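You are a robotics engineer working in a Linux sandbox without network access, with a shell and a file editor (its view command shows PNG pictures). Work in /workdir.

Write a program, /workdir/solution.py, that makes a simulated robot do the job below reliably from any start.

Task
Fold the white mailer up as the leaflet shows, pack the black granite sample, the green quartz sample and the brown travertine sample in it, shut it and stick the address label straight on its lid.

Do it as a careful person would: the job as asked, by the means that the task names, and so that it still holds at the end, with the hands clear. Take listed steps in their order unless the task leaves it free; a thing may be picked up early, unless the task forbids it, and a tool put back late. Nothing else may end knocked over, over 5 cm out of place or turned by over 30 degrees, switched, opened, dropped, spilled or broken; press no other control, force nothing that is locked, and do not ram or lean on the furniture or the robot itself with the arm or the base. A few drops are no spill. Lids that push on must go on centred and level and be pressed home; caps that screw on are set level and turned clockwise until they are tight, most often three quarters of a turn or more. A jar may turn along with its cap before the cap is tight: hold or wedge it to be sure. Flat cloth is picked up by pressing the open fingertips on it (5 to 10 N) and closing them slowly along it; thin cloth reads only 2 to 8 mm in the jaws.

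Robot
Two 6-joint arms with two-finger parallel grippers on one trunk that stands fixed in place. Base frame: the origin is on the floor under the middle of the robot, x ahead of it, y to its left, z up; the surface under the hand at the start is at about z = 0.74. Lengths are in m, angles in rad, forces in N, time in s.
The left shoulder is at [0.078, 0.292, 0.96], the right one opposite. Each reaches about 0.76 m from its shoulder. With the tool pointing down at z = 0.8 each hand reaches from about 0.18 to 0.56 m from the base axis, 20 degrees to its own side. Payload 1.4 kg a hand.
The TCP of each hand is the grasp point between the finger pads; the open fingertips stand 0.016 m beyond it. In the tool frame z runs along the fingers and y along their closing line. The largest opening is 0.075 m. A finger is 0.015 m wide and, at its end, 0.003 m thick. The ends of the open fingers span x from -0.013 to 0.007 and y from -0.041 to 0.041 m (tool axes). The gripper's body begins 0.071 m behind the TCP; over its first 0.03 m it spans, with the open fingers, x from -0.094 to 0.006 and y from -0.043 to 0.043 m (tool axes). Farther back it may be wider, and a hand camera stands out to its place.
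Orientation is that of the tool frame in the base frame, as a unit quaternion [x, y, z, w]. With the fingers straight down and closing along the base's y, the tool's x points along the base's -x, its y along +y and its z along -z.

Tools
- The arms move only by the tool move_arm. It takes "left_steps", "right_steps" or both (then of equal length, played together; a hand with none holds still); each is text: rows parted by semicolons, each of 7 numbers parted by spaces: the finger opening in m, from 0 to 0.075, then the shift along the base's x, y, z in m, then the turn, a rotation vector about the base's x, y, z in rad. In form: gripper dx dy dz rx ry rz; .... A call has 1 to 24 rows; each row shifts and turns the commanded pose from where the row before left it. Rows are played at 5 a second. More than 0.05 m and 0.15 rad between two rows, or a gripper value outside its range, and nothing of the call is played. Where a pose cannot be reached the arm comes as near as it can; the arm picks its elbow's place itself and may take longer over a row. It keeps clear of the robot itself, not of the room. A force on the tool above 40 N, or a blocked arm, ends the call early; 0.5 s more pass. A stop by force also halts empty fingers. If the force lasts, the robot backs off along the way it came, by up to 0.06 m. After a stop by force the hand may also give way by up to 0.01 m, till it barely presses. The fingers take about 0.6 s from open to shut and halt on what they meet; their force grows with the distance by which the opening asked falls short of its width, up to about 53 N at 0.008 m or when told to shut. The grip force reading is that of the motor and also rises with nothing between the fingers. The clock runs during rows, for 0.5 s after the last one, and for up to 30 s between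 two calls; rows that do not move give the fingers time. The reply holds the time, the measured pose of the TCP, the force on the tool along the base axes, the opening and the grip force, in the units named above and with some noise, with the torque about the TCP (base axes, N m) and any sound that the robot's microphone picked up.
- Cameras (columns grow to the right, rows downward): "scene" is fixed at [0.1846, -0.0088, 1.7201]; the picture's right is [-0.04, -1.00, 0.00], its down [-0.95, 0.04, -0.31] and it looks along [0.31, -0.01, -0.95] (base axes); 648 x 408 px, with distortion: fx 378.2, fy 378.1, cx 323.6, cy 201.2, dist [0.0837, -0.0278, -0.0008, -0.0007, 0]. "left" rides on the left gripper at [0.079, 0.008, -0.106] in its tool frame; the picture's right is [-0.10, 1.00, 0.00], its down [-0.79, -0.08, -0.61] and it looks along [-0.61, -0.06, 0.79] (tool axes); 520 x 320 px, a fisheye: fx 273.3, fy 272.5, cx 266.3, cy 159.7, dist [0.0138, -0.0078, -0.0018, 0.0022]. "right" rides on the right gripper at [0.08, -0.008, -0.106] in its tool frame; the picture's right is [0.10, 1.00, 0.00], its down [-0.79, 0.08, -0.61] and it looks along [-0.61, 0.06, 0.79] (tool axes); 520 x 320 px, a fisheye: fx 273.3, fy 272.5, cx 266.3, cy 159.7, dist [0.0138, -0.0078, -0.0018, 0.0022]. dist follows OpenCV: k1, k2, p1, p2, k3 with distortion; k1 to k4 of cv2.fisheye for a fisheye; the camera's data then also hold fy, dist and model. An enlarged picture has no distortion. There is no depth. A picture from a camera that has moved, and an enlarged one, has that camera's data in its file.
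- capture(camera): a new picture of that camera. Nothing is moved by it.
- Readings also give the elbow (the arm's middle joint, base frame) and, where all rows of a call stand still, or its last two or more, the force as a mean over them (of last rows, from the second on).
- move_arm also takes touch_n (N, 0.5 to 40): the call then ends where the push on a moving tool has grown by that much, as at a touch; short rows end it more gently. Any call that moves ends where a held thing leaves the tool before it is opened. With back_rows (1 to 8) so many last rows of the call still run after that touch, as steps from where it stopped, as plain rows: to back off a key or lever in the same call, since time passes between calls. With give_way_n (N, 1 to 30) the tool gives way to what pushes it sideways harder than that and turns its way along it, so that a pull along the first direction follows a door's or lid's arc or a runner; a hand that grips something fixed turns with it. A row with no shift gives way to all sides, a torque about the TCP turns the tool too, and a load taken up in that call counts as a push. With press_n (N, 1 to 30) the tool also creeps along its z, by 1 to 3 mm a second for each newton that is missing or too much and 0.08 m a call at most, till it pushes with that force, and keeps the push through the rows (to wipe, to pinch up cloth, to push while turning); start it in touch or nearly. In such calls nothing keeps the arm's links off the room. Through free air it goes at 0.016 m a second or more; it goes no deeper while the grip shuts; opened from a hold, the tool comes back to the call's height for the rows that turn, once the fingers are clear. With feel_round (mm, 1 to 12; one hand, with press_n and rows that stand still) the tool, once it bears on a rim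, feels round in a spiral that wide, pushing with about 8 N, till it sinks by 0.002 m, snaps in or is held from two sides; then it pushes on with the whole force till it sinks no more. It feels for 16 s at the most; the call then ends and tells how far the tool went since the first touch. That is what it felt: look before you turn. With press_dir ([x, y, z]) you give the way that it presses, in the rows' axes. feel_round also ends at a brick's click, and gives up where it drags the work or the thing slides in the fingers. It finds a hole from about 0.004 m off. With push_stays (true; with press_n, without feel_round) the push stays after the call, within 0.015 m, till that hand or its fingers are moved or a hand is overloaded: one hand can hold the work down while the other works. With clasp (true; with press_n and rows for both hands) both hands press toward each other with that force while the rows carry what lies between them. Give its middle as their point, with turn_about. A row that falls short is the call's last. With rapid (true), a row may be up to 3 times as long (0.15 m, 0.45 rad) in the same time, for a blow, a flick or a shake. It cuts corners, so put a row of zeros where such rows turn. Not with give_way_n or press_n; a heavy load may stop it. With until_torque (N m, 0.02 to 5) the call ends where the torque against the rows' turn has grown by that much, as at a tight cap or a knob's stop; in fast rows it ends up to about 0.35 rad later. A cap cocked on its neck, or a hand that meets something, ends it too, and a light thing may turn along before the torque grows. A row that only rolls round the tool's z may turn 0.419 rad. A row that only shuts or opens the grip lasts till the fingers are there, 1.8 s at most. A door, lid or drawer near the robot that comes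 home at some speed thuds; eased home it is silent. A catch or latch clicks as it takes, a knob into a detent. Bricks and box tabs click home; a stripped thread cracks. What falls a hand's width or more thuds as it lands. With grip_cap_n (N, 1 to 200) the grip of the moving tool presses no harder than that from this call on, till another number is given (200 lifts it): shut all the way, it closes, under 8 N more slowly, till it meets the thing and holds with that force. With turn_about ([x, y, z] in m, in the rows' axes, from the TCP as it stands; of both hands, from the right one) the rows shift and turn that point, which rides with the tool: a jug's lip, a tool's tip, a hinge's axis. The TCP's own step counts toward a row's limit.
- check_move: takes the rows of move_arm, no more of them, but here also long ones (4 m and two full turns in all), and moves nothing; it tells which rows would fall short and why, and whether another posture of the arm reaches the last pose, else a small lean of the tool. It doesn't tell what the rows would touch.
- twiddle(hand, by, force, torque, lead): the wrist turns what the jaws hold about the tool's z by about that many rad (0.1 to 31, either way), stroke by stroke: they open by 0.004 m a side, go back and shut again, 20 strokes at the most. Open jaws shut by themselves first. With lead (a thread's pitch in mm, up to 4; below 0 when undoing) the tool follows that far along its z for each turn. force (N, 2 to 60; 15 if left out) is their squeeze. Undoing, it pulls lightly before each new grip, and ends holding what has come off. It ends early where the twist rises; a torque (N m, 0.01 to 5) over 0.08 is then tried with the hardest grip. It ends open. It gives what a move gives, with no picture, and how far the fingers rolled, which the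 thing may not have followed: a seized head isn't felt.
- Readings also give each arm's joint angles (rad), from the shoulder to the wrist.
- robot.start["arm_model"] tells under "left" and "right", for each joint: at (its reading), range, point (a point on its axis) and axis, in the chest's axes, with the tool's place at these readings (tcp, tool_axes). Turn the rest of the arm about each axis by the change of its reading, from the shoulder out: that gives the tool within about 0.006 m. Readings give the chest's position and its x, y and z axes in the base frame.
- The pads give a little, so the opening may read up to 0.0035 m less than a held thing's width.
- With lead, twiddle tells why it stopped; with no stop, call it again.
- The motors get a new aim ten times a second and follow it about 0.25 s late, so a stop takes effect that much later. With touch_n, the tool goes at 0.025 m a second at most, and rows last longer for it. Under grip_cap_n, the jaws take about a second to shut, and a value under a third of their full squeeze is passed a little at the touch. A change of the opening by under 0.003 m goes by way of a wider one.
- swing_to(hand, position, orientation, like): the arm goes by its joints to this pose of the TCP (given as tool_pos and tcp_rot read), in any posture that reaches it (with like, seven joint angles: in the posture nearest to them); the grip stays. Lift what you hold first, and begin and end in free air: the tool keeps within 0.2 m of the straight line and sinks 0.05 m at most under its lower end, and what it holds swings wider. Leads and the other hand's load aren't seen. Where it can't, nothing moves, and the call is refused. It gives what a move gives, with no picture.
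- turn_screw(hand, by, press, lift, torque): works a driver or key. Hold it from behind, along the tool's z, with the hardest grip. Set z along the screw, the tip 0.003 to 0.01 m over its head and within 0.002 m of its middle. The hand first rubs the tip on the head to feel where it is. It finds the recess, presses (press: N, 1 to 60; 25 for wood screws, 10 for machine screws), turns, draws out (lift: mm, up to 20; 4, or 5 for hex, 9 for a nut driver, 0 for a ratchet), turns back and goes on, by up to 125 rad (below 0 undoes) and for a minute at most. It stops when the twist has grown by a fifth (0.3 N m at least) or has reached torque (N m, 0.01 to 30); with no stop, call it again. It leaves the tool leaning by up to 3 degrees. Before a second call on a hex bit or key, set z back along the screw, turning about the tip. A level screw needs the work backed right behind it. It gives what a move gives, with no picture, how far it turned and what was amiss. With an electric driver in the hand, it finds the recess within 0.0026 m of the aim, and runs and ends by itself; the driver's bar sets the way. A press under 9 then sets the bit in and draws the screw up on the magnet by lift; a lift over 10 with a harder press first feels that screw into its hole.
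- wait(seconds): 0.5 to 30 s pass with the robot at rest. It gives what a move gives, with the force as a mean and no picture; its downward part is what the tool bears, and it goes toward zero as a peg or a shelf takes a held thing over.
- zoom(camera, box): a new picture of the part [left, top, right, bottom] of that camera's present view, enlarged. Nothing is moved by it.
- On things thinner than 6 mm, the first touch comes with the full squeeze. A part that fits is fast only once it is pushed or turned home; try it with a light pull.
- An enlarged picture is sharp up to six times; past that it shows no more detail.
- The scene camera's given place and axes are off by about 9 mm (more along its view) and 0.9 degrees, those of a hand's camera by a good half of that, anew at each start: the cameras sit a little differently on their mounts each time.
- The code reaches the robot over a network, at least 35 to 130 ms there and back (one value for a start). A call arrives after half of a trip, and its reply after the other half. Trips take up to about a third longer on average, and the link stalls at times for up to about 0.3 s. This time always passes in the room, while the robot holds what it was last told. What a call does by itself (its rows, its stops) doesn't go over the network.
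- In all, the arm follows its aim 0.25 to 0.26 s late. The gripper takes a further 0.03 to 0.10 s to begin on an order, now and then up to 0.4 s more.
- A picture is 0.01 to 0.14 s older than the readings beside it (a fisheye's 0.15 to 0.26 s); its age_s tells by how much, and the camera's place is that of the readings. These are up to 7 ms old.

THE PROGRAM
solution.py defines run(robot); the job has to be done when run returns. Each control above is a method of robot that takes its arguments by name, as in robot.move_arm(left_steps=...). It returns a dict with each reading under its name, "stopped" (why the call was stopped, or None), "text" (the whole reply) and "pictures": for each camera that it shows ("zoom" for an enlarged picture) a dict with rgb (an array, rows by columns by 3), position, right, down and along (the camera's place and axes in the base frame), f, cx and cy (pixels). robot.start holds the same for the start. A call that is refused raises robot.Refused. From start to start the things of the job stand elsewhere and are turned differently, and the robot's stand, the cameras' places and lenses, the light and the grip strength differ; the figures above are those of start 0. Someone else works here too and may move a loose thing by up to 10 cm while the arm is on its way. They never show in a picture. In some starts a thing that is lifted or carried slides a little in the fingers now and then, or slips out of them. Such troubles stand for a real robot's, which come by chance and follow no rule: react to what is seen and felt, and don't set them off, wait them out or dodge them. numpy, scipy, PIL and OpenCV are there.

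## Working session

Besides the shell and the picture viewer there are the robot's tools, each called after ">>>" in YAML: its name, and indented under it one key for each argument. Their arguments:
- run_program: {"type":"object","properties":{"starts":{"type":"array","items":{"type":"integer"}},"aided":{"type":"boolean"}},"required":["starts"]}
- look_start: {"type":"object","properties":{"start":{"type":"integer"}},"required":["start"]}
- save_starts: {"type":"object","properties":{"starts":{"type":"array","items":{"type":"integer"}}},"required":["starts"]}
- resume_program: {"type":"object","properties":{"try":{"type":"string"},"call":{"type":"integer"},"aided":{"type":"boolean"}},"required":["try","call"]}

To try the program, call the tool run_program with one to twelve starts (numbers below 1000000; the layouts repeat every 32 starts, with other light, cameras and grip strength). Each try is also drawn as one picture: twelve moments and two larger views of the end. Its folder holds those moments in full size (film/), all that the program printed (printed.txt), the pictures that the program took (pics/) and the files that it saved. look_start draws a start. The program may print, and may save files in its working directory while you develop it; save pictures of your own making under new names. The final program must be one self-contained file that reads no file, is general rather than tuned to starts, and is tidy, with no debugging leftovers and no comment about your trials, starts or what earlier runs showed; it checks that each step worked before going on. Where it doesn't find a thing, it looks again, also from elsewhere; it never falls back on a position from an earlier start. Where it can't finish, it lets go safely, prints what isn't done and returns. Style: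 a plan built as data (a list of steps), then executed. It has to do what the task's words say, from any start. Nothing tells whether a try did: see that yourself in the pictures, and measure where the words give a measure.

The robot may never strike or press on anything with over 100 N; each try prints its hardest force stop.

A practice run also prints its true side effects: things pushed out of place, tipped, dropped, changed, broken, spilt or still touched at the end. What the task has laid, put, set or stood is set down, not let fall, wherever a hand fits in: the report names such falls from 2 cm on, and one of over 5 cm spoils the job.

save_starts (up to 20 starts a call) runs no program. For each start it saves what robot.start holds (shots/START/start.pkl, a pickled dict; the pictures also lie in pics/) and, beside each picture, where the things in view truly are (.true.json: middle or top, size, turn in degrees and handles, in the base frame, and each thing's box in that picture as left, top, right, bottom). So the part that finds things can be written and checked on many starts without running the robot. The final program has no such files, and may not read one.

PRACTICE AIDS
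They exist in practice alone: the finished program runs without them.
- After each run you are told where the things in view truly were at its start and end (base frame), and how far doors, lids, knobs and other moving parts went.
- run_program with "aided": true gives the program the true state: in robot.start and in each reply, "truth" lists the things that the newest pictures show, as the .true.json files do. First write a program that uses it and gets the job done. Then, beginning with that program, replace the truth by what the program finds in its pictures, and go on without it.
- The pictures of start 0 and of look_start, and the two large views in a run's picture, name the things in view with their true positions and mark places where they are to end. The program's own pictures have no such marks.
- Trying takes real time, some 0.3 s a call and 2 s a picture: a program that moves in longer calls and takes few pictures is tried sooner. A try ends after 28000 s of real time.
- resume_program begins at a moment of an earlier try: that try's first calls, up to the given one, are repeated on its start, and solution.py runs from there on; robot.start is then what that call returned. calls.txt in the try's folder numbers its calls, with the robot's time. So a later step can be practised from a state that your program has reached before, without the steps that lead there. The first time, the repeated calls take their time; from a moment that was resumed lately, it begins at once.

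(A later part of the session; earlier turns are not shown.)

```bash
cd /workdir; ls; wc -l src/*.py
```

```text
dev
lg.sh
mont.py
pics
runs
shots
solution.py
src
start0
   215 src/a_geom.py
   296 src/b_arms.py
   399 src/c_eyes.py
   137 src/d_things.py
   179 src/e_ways.py
   161 src/f_job.py
   152 src/g_places.py
   161 src/h_stones.py
   332 src/i_fold.py
   148 src/j_lid.py
    39 src/y_plan.py
  2219 total
```

```bash
cd /workdir; cat src/a_geom.py src/b_arms.py
```

```text
"""Folds the mailer, packs the three stone samples, shuts the lid and sticks the label on.

Lengths are in mm and angles in degrees; poses are 4 x 4 matrices.  A hand's pose is that of
the point between its fingertips.  The mailer's frame has u to the right and v toward the lid.
"""
import re

import cv2
import numpy as np
from scipy import ndimage, optimize
from scipy.spatial import cKDTree
from scipy.spatial.transform import Rotation

L, R = "left", "right"
SIDE = {L: -1, R: 1}
OTHER = {L: R, R: L}
EX, EY, UP = np.eye(3)
TABLE = 740.0
CARD = 3.0
TIP = 16.0
WIDE = 75.0


# ---------------------------------------------------------------- geometry

def unit(v):
    v = np.asarray(v, float)
    return v / np.linalg.norm(v)


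def shift(*d):
    T = np.eye(4)
    T[:3, 3] = d[0] if len(d) == 1 else d
    return T


def spun(vector, about=(0, 0, 0)):
    """The turn by a rotation vector about a point."""
    T = np.eye(4)
    T[:3, :3] = cv2.Rodrigues(np.radians(np.array(vector, float)))[0]
    T[:3, 3] = about - T[:3, :3] @ about
    return T


def turn(axis, angle, about=(0, 0, 0)):
    return spun(unit(axis) * angle, about)


def nudge(six, about=(0, 0, 0)):
    return shift(six[:3]) @ spun(six[3:], about)


def frame(at, z, y):
    z = unit(z)
    y = unit(y - z * np.dot(y, z))
    T = shift(at)
    T[:3, :3] = np.column_stack([np.cross(y, z), y, z])
    return T


def inverse(T):
    return np.linalg.inv(T)


def apply(T, points):
    return np.asarray(points, float) @ T[:3, :3].T + T[:3, 3]


def rotvec(T):
    return np.degrees(Rotation.from_matrix(T[:3, :3]).as_rotvec())


def heading(angle):
    return np.array([np.cos(np.radians(angle)), np.sin(np.radians(angle)), 0.0])


def yaw_of(T):
    return np.degrees(np.arctan2(T[1, 0], T[0, 0]))


def wrap(angle, period=360.0):
    return (angle + period / 2) % period - period / 2


def lying(x, y, yaw, z=TABLE + CARD / 2):
    return shift(x, y, z) @ turn(UP, yaw)


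def posed(x, y, z, yaw, pitch=0, roll=0):
    return lying(x, y, yaw, z) @ turn(EX, pitch) @ turn(EY, roll)


def between(A, B):
    """The shift and the rotation vector that lead from one pose to another."""
    return np.r_[(B - A)[:3, 3], rotvec(B @ inverse(A))]


def blend(A, B, share):
    return nudge(between(A, B) * share, A[:3, 3]) @ A


def sided(hand, T):
    """A pose given for the right hand in the mailer's frame, mirrored if it is for the left."""
    return T if hand == R else np.diag([-1, 1, 1, 1.0]) @ T @ np.diag([1, -1, 1, 1.0])


def tool(at, out, ahead, spin):
    """A right hand that leans outward and toward +v; at spin 0 its jaws close along u, at 90 along v."""
    z = -unit([np.tan(np.radians(out)), np.tan(np.radians(ahead)), 1])
    return frame(at, z, np.cross(z, heading(spin - 90)))


def along_outline(outline, step):
    corners = np.array(outline, float)
    points = [np.linspace(a, b, max(1, int(np.linalg.norm(b - a) / step)), endpoint=False)
              for a, b in zip(corners, np.roll(corners, -1, 0))]
    return np.pad(np.vstack(points), ((0, 0), (0, 1)))


def inside(outline, points, rim=0.0):
    """Which points lie within a convex outline that runs anticlockwise."""
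    corners = np.array(outline, float)
    sides = np.roll(corners, -1, 0) - corners
    normals = np.c_[sides[:, 1], -sides[:, 0]] / np.linalg.norm(sides, axis=1)[:, None]
    return (points[..., :2] @ normals.T - (corners * normals).sum(1)).max(-1) < rim


def over_outline(outline, step):
    low, high = np.min(outline, 0), np.max(outline, 0)
    grid = np.mgrid[low[0]:high[0]:step, low[1]:high[1]:step, :1].reshape(3, -1).T
    return np.vstack([grid[inside(outline, grid, -2)], along_outline(outline, step)])


def rectangle(a, b):
    return [(a / 2, -b / 2), (a / 2, b / 2), (-a / 2, b / 2), (-a / 2, -b / 2)]


def block_points(T, size):
    """Points on the top and the sides of a block, whose pose is that of the middle of its foot."""
    outline = rectangle(*size[:2])
    rings = [along_outline(outline, 10) + (0, 0, z) for z in np.arange(0, size[2], 10)]
    return apply(T, np.vstack(rings + [over_outline(outline, 10) + (0, 0, size[2])]))


# ---------------------------------------------------------------- the mailer

def blank():
    """The panels of the flat blank: name -> (parent, point on the crease, way out, outline)."""
    def both(half):
        return half + [(-u, v) for u, v in half[::-1]]

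    panels = {
        "base": (None, None, None, both([(83.2, -54), (83.2, 54)])),
        "front": ("base", (0, -54), (0, -1), both([(80.3, -128.5), (80.3, -54)])),
        "back": ("base", (0, 54), (0, 1), both([(80.3, 54), (80.3, 128.5)])),
        "lid": ("back", (0, 128.5), (0, 1), both([(72.3, 128.5), (72.3, 233)])),
        "flap": ("lid", (0, 233), (0, 1), both([(67.3, 233), (67.3, 280), (64.6, 290.1), (56.4, 298.3), (46.3, 301)])),
    }
    ear = [(80, 57), (129.3, 57), (129.3, 110.5), (104.5, 125), (80, 126)]
    wing = [(72.3, 130.3), (96, 136.6), (114, 149), (137.5, 175.5), (137.5, 203), (72.3, 225.5)]
    for side, s in SIDE.items():
        for name, parent, at, outline in (
                ("outer", "base", 83.2, [(83.2, -55.2), (158.2, -55.2), (158.2, 55.2), (83.2, 55.2)]),
                ("top", side + " outer", 158.2, [(158.2, -51), (165, -51), (165, 51), (158.2, 51)]),
                ("inner", side + " top", 165, [(165, -51), (237.3, -48), (237.3, 48), (165, 51)]),
                ("back ear", "back", 80, ear),
                ("front ear", "front", 80, [(u, -v) for u, v in ear[::-1]]),
                ("wing", "lid", 72.3, wing)):
            panels[side + " " + name] = (parent, (s * at, 0), (s, 0), [(s * u, v) for u, v in outline[::s]])
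    return panels


PANELS = blank()
CREASES = list(PANELS)[1:]
ENDS = ("front", "back")
PANEL_POINTS = {name: over_outline(panel[3], 10) for name, panel in PANELS.items()}


def hangs_on(name, crease):
    return name is not None and (name == crease or hangs_on(PANELS[name][0], crease))


class Mailer:
    """The pose of the mailer's base and the angle of each crease."""

    def __init__(self, pose, angles=None):
        self.pose = pose
        self.angles = {**dict.fromkeys(CREASES, 0.0), **(angles or {})}
        self.known = {"base": pose}

    def bent(self, angles):
        return Mailer(self.pose, {**self.angles, **angles})

    def at(self, pose):
        return Mailer(pose, self.angles)

    def panel(self, name):
        """The transform from the flat blank to where this panel is."""
        if name not in self.known:
            parent, point, out, _ = PANELS[name]
            self.known[name] = self.panel(parent) @ turn((out[1], -out[0], 0), self.angles[name], (*point, 0))
        return self.known[name]

    def faces(self):
        return [apply(self.panel(name), np.pad(panel[3], ((0, 0), (0, 1)))) for name, panel in PANELS.items()]

    def point(self, name, u, v, w=0.0):
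        return apply(self.panel(name), (u, v, w))

    def grip(self, name, u, v, way, flip=1):
        """A hand with the panel between its fingers, which point along `way` in the flat blank."""
        return self.panel(name) @ frame((u, v, 0), heading(way), flip * UP)

    def points(self, without=()):
        return np.vstack([apply(self.panel(name), P) for name, P in PANEL_POINTS.items() if name not in without])


# ---------------------------------------------------------------- the arms

SHOULDER = {L: np.array([60.0, 300, 960]), R: np.array([60.0, -300, 960])}
UPPER_ARM, FOREARM, WRIST_LINK = 264.0, np.array([245.0, 60.0]), 74.0
WRIST = np.array([-44.0, 0, -182.3])
JOINT_MIDDLE, JOINT_SWAY = np.array([0, 15, 88.5, 0, 0, 0]), np.array([170, 103, 86.5, 88, 88, 118])
CHEST_X, CHEST_Z = 168.0, 875.0
CAMERA_RADIUS = 22

# Balls that cover a finger (y from its inner face), the rest of the hand and the arm's links.
FINGER_BALLS = np.array([(0, 1, -5, 6), (-2, 3, -16, 8), (-14, 3, -16, 7), (-4, 5, -30, 10), (-26, 5, -30, 10), (-8, 9, -46, 14),
                         (-42, 9, -46, 14), (-10, 13, -62, 16), (-44, 13, -62, 16), (-78, 13, -64, 16)], float)
HAND_BALLS = np.array([(x, y, -92, 24) for x in (-18, -44, -70) for y in (-22, 22)]
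                      + [(20, 0, -135, 15), (52, 0, -135, 15), (86, 0, -131, CAMERA_RADIUS), (-44, 0, -130, 36), (-44, 0, -160, 36)], float)
LINK_RADII = np.array([35, 35, 34, 36] + [41] * 6 + [43] * 2, float)
RADII = np.r_[FINGER_BALLS[:, 3], FINGER_BALLS[:, 3], HAND_BALLS[:, 3], LINK_RADII]
FINGERS = 2 * len(FINGER_BALLS)
GUARD = np.where(np.arange(len(RADII)) >= len(RADII) - len(LINK_RADII) - 2, 12.0, 0.0)


class Trouble(Exception):
    """A step did not work out."""


def joints_for(hand, T):
    """The arm's joint angles (rad) for hand poses, and how many degrees they keep from their ends."""
    wrist = T[..., :3, :3] @ WRIST + T[..., :3, 3] - SHOULDER[hand]
    swing = np.arctan2(wrist[..., 1], wrist[..., 0])
    out = np.stack([np.cos(swing), np.sin(swing), 0 * swing], -1)
    x, z = T[..., :3, 0], T[..., :3, 2]
    sideways = np.arcsin(np.clip(np.sum(z * np.cross(UP, out), -1), -1, 1))
    pitch = np.arctan2(-z[..., 2], np.sum(z * out, -1))
    top = np.sin(pitch)[..., None] * out + np.cos(pitch)[..., None] * UP
    roll = np.arctan2(np.sum(np.cross(x, top) * z, -1), -np.sum(x * top, -1))
    radius = np.sum(wrist * out, -1)
    far, high = radius - 20 - WRIST_LINK * np.cos(pitch), wrist[..., 2] + WRIST_LINK * np.sin(pitch)
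    span, lower = np.hypot(far, high), np.linalg.norm(FOREARM)
    lift = np.arctan2(far, high) - np.arccos(np.clip((UPPER_ARM ** 2 + span ** 2 - lower ** 2) / (2 * UPPER_ARM * span), -1, 1))
    slope = np.arctan2(UPPER_ARM * np.cos(lift) - high, far - UPPER_ARM * np.sin(lift)) + np.arctan2(FOREARM[1], FOREARM[0])
    q = np.stack([swing, lift, slope - lift + np.pi / 2, pitch - slope, sideways, roll], -1)
    spare = (JOINT_SWAY - np.abs(np.degrees(q) - JOINT_MIDDLE)).min(-1)
    return q, np.minimum(spare, np.minimum(UPPER_ARM + lower - 8 - span, radius - 110) / 2)


def arm_at(hand, q):
    """The hand's poses for joint angles, and the middles of the balls that cover the links."""
    q = np.moveaxis(q, -1, 0)[..., None]
    out = np.cos(q[0]) * EX + np.sin(q[0]) * EY

    def axes(slope):
        return np.cos(slope) * out - np.sin(slope) * UP, np.sin(slope) * out + np.cos(slope) * UP

    slope = q[1] + q[2] - np.pi / 2
    along, top = axes(slope + q[3])
    shoulder = SHOULDER[hand] + 20 * out
    elbow = shoulder + UPPER_ARM * axes(q[1])[1]
    knuckle = elbow + FOREARM[0] * axes(slope)[0] + FOREARM[1] * axes(slope)[1]
    wrist = knuckle + WRIST_LINK * along
    z = np.cos(q[4]) * along + np.sin(q[4]) * np.cross(UP, out)
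    x = np.sin(q[5]) * np.cross(top, z) - np.cos(q[5]) * top
    T = np.zeros(x.shape[:-1] + (4, 4))
    T[..., :3, :] = np.stack([x, np.cross(z, x), z, wrist - WRIST[0] * x - WRIST[2] * z], -1)
    T[..., 3, 3] = 1
    links = [wrist, wrist + 40 * top, (wrist + knuckle) / 2, knuckle] + [elbow + (knuckle - elbow) * t for t in np.arange(6) / 6]
    return T, np.stack(links + [shoulder + (elbow - shoulder) * t for t in (0.4, 0.7)], -2)


def within_reach(hand, T):
    """A pose with the same place of the fingertips, leaning otherwise where a joint would be near its end."""
    for _ in range(12):
        q = np.clip(np.degrees(joints_for(hand, T)[0]) - JOINT_MIDDLE, 5 - JOINT_SWAY, JOINT_SWAY - 5) + JOINT_MIDDLE
        near = arm_at(hand, np.radians(q))[0]
        T = shift((T - near)[:3, 3]) @ near
    return T


def joints_moved(hand, T, offsets):
    q = joints_for(hand, T)[0]
    return arm_at(hand, q + np.radians(offsets))[0] @ inverse(arm_at(hand, q)[0]) @ T


def truly(hand, T, errors):
    """Where a hand is that reads as T, given the errors of the arm's joints and of its foot."""
    return nudge(errors[6:], SHOULDER[hand]) @ joints_moved(hand, T, errors[:6])


def as_read(hand, T, errors):
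    return joints_moved(hand, inverse(nudge(errors[6:], SHOULDER[hand])) @ T, -errors[:6])


def balls_at(hand, q, gap):
    T, links = arm_at(hand, q)
    finger = FINGER_BALLS[:, :3] + (0, gap / 2, 0)
    local = np.vstack([finger, finger * (1, -1, 1), HAND_BALLS[:, :3]])
    return np.concatenate([local @ np.swapaxes(T[..., :3, :3], -1, -2) + T[..., None, :3, 3], links], -2)


def before_chest(points, radii):
    """How far the middles of balls keep from the chest, which the larger ones may overlap a little."""
    return np.maximum(points[..., 0] - CHEST_X, points[..., 2] - CHEST_Z) + np.where(radii == CAMERA_RADIUS, -3, radii / 3)


class Room:
    """What an arm has to keep clear of: the table, the chest, points on things and the other arm."""

    def __init__(self, points, other=None, bulk=0, floor=TABLE):
        self.tree = cKDTree(points)
        self.other, self.floor = other, floor
        self.radii = RADII + bulk * np.isin(np.arange(len(RADII)), (0, len(FINGER_BALLS)))

    def clearance(self, balls):
        """The free space round each ball."""
        fixed = np.minimum(balls[..., 2] - self.floor, before_chest(balls, RADII))
        free = np.minimum(fixed, self.tree.query(balls, distance_upper_bound=90)[0])
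        if self.other is not None:
            squares = (balls ** 2).sum(-1)[..., None] + (self.other ** 2).sum(-1) - 2 * balls @ self.other.T
            free = np.minimum(free, (np.sqrt(np.abs(squares)) - RADII - GUARD).min(-1) - GUARD)
        return free - self.radii

    def route(self, hand, start, goal, gap):
        """Joint angles to go through, bent away from all that is near the straight way."""
        def ways(bends, count):
            t = np.linspace(0, 1, count)[:, None]
            shapes = np.stack([np.interp(t[:, 0], np.linspace(0, 1, 5), row) for row in np.eye(5)[1:4]], 1)
            q = start + t * (goal - start) + shapes @ bends
            limit = np.maximum(np.radians(JOINT_SWAY - 4), np.abs(start + t * (goal - start) - np.radians(JOINT_MIDDLE)))
            return np.radians(JOINT_MIDDLE) + np.clip(q - np.radians(JOINT_MIDDLE), -limit, limit)

        def judge(bends, count):
            balls = balls_at(hand, ways(bends, count), gap)
            free = self.clearance(balls).min(-1)
            steps = np.linalg.norm(np.diff(balls[..., :-len(LINK_RADII), :], axis=-3), axis=-1).max(-1)
            danger = np.exp(np.minimum((24 - np.minimum(free[..., 1:], free[..., :-1] + steps) + steps / 4) / 5, 12))
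            return (steps * (1 + danger)).sum(-1), free, steps.sum(-1)

        rng = np.random.default_rng(0)
        best = np.zeros((3, 6))
        count = int(np.clip(judge(best, 12)[2] / 12, 8, 48))
        cost, free, _ = judge(best, count)
        wanted = min(22, free[0] - 3, free[-1] - 3)
        straight = free.min() >= wanted and (np.mean(free > 20) > 0.6 or count < 12)
        for spread in () if straight else (0.1, 0.3, 0.15, 0.5, 0.2, 0.1, 0.35, 0.15, 0.08, 0.1, 0.05, 0.05):
            noise = (rng.normal(size=(40, 1, 6)) * [[0.7], [1], [0.7]] + rng.normal(size=(40, 3, 6)) / 2) * [0.5, 0.7, 0.7, 1, 1, 1]
            tries = best * rng.uniform(0.6, 1.05, (40, 1, 1)) + spread * noise
            costs, frees, _ = judge(tries, count)
            if costs.min() < cost:
                best, cost, free = tries[costs.argmin()], costs.min(), frees[costs.argmin()]
        if free.min() < min(wanted, 4) - 3:
            raise Trouble("the %s hand has no free way" % hand)
        return ways(best, 13 if best.any() else 2 + int(np.abs(goal - start).max() / 0.25))[1:]


class Arms:
    """Moves the hands through poses and keeps track of what they were last told."""

    def __init__(self, robot):
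        self.robot = robot
        self.reply = robot.start
        self.heard = ""
        self.carrying = False
        self.errors = {hand: np.zeros(12) for hand in SIDE}
        self.aim = {hand: self.pose(hand) for hand in SIDE}
        self.gap = {hand: min(WIDE, self.opening(hand)) for hand in SIDE}

    def pose(self, hand):
        T = shift(1000 * np.array(self.reply[hand + "_tool_pos"]))
        T[:3, :3] = Rotation.from_quat(self.reply[hand + "_tcp_rot"]).as_matrix()
        return truly(hand, T @ shift(0, 0, TIP), self.errors[hand])

    def correct(self, hand, errors):
        self.aim[hand] = truly(hand, as_read(hand, self.aim[hand], self.errors[hand]), errors)
        self.errors[hand] = errors.copy()

    def opening(self, hand):
        return 1000 * self.reply[hand + "_opening"]

    def force(self, hand):
        return np.array(self.reply[hand + "_wrist_force"])

    def spare(self, hand, poses):
        """How far the joints keep from their ends in these poses."""
        first = joints_for(hand, poses)[1]
        return np.where(first < -8, first, joints_for(hand, as_read(hand, poses, self.errors[hand]))[1])

    def balls(self, hand):
        return balls_at(hand, joints_for(hand, self.pose(hand))[0], self.gap[hand])

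    def _rows(self, paths, gaps, step):
        """The rows of move_arm for these poses, and for each row the number of the pose it leads to."""
        rows, leads_to = {hand: [] for hand in paths}, []
        for i in range(len(next(iter(paths.values())))):
            legs = {}
            for hand, poses in paths.items():
                a, b = (as_read(hand, T, self.errors[hand]) @ shift(0, 0, -TIP) for T in (poses[i - 1] if i else self.aim[hand], poses[i]))
                legs[hand] = np.r_[(b - a)[:3, 3] / 1000, np.radians(rotvec(b @ inverse(a)))]
            size = max(max(np.linalg.norm(leg[:3]) * 1000, np.linalg.norm(leg[3:]) * 220) for leg in legs.values())
            count = max(1, int(np.ceil(size / step)))
            leads_to += [i] * count
            for hand, leg in legs.items():
                rows[hand] += [" ".join("%.6f" % x for x in (gaps[hand][i] / 1000, *leg / count))] * count
        return rows, leads_to

    def move(self, paths, gaps=None, step=30, **options):
        """Runs the hands through their lists of poses; True where a touch ended it."""
        gaps = {hand: np.broadcast_to((gaps or {}).get(hand, self.gap[hand]), len(poses)) for hand, poses in paths.items()}
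        rows, leads_to = self._rows(paths, gaps, step)
        self.gap.update({hand: gaps[hand][-1] for hand in paths})
        fell_short = False
        for first in range(0, len(leads_to), 24):
            self.reply = self.robot.move_arm(**{hand + "_steps": ";".join(rows[hand][first:first + 24]) for hand in rows}, **options)
            self.heard += self.reply["text"]
            why = self.reply["stopped"]
            misses = re.findall(r"short by ([\d.]+) m and ([\d.]+) rad", self.reply["text"])
            fell_short = fell_short or bool(misses)
            out_of_reach = any(float(far) > 0.02 or float(angle) > 0.2 for far, angle in misses)
            if why or out_of_reach:
                self.unload(*paths)
                if why and "left the tool" in why and not self.carrying:
                    row = re.search(r"row (\d+)", why)
                    rest = leads_to[min(first + (int(row.group(1)) if row else 1), len(leads_to)) - 1]
                    return self.move({hand: paths[hand][rest:] for hand in paths}, {hand: gaps[hand][rest:] for hand in paths}, step, **options)
                if out_of_reach or "touch_n" not in options:
                    raise Trouble(why or "a pose is out of reach")
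                return True
        self.aim.update({hand: self.pose(hand) if fell_short else poses[-1] for hand, poses in paths.items()})
        return False

    def follow(self, paths, gaps=None, slack=15, step=10, **options):
        """Like move, but at each pose makes up for what the soft joints fall short, by `slack` at most."""
        lead = {hand: np.zeros((2, 3)) for hand in paths}
        for i in range(len(next(iter(paths.values())))):
            for _ in range(3):
                self.move({hand: [poses[i]] for hand, poses in paths.items()}, gaps and {hand: gaps[hand][i] for hand in gaps}, step, **options)
                most = 0
                for hand, poses in paths.items():
                    now = self.pose(hand)
                    wish = lead[hand] + [(poses[i] - now)[:3, 3], 3 * rotvec(poses[i] @ inverse(now))]
                    more = wish * np.minimum(1, slack / (np.linalg.norm(wish, axis=1, keepdims=True) + 1e-9)) - lead[hand]
                    lead[hand] += more
                    self.aim[hand] = shift(-more[0]) @ turn(more[1] + 1e-9, -np.linalg.norm(more[1]) / 3, poses[i][:3, 3]) @ self.aim[hand]
                    most = max(most, np.linalg.norm(more[0]))
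                if most < 2.5:
                    break

    def go(self, hand, *poses, gap=None, **options):
        return self.move({hand: poses}, None if gap is None else {hand: gap}, **options)

    def back_off(self, hand, distance, **options):
        self.go(hand, self.aim[hand] @ shift(0, 0, -distance), **options)

    def lift(self, hand, height, **options):
        return self.go(hand, shift(0, 0, height) @ self.aim[hand], **options)

    def travel(self, hand, T, things, gap=None, bulk=0):
        """Goes through free air, round the things and the other arm."""
        gap = self.gap[hand] if gap is None else gap
        T = within_reach(hand, T)
        if self.spare(hand, T) < -4:
            raise Trouble("the %s hand cannot take a pose" % hand)
        self.unload(hand)
        start, goal = joints_for(hand, np.array([self.aim[hand], T]))[0]
        way = Room(things, self.balls(OTHER[hand]), bulk).route(hand, start, goal, max(gap, self.gap[hand]))
        self.go(hand, *arm_at(hand, way)[0], gap=gap)

    def jaws(self, hand, gap, **options):
        self.go(hand, *[self.aim[hand]] * 3, gap=gap, **options)

    def settle(self, goals):
        """Makes up for what the soft joints fall short of the goals."""
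        self.unload(*goals)
        self.move({hand: [T] for hand, T in goals.items()})

    def unload(self, *hands):
        """Takes the places of hands that bear nothing as what they were told."""
        self.aim.update({hand: self.pose(hand) for hand in hands})

    def touch(self, hand, depth, force=7):
        """Lowers a hand till it meets something."""
        return self.lift(hand, -depth, touch_n=force)

    def press(self, hand, force, drag=np.zeros(3)):
        """Lets a hand that touches something bear down on it from now on."""
        self.go(hand, *[shift(drag * min(row / 4, 1)) @ self.aim[hand] for row in range(8)], press_n=force, press_dir=[0, 0, -1], push_stays=True)
        self.unload(hand)

    def grip(self, hand, least, most, what):
        """Shuts the jaws and makes sure that they hold something of about that thickness."""
        self.jaws(hand, 0, grip_cap_n=200)
        if not least < self.opening(hand) < most:
            raise Trouble("the %s hand has missed %s" % (hand, what))

    def wait(self, seconds):
        self.reply = self.robot.wait(seconds=seconds)
        self.heard += self.reply["text"]
```

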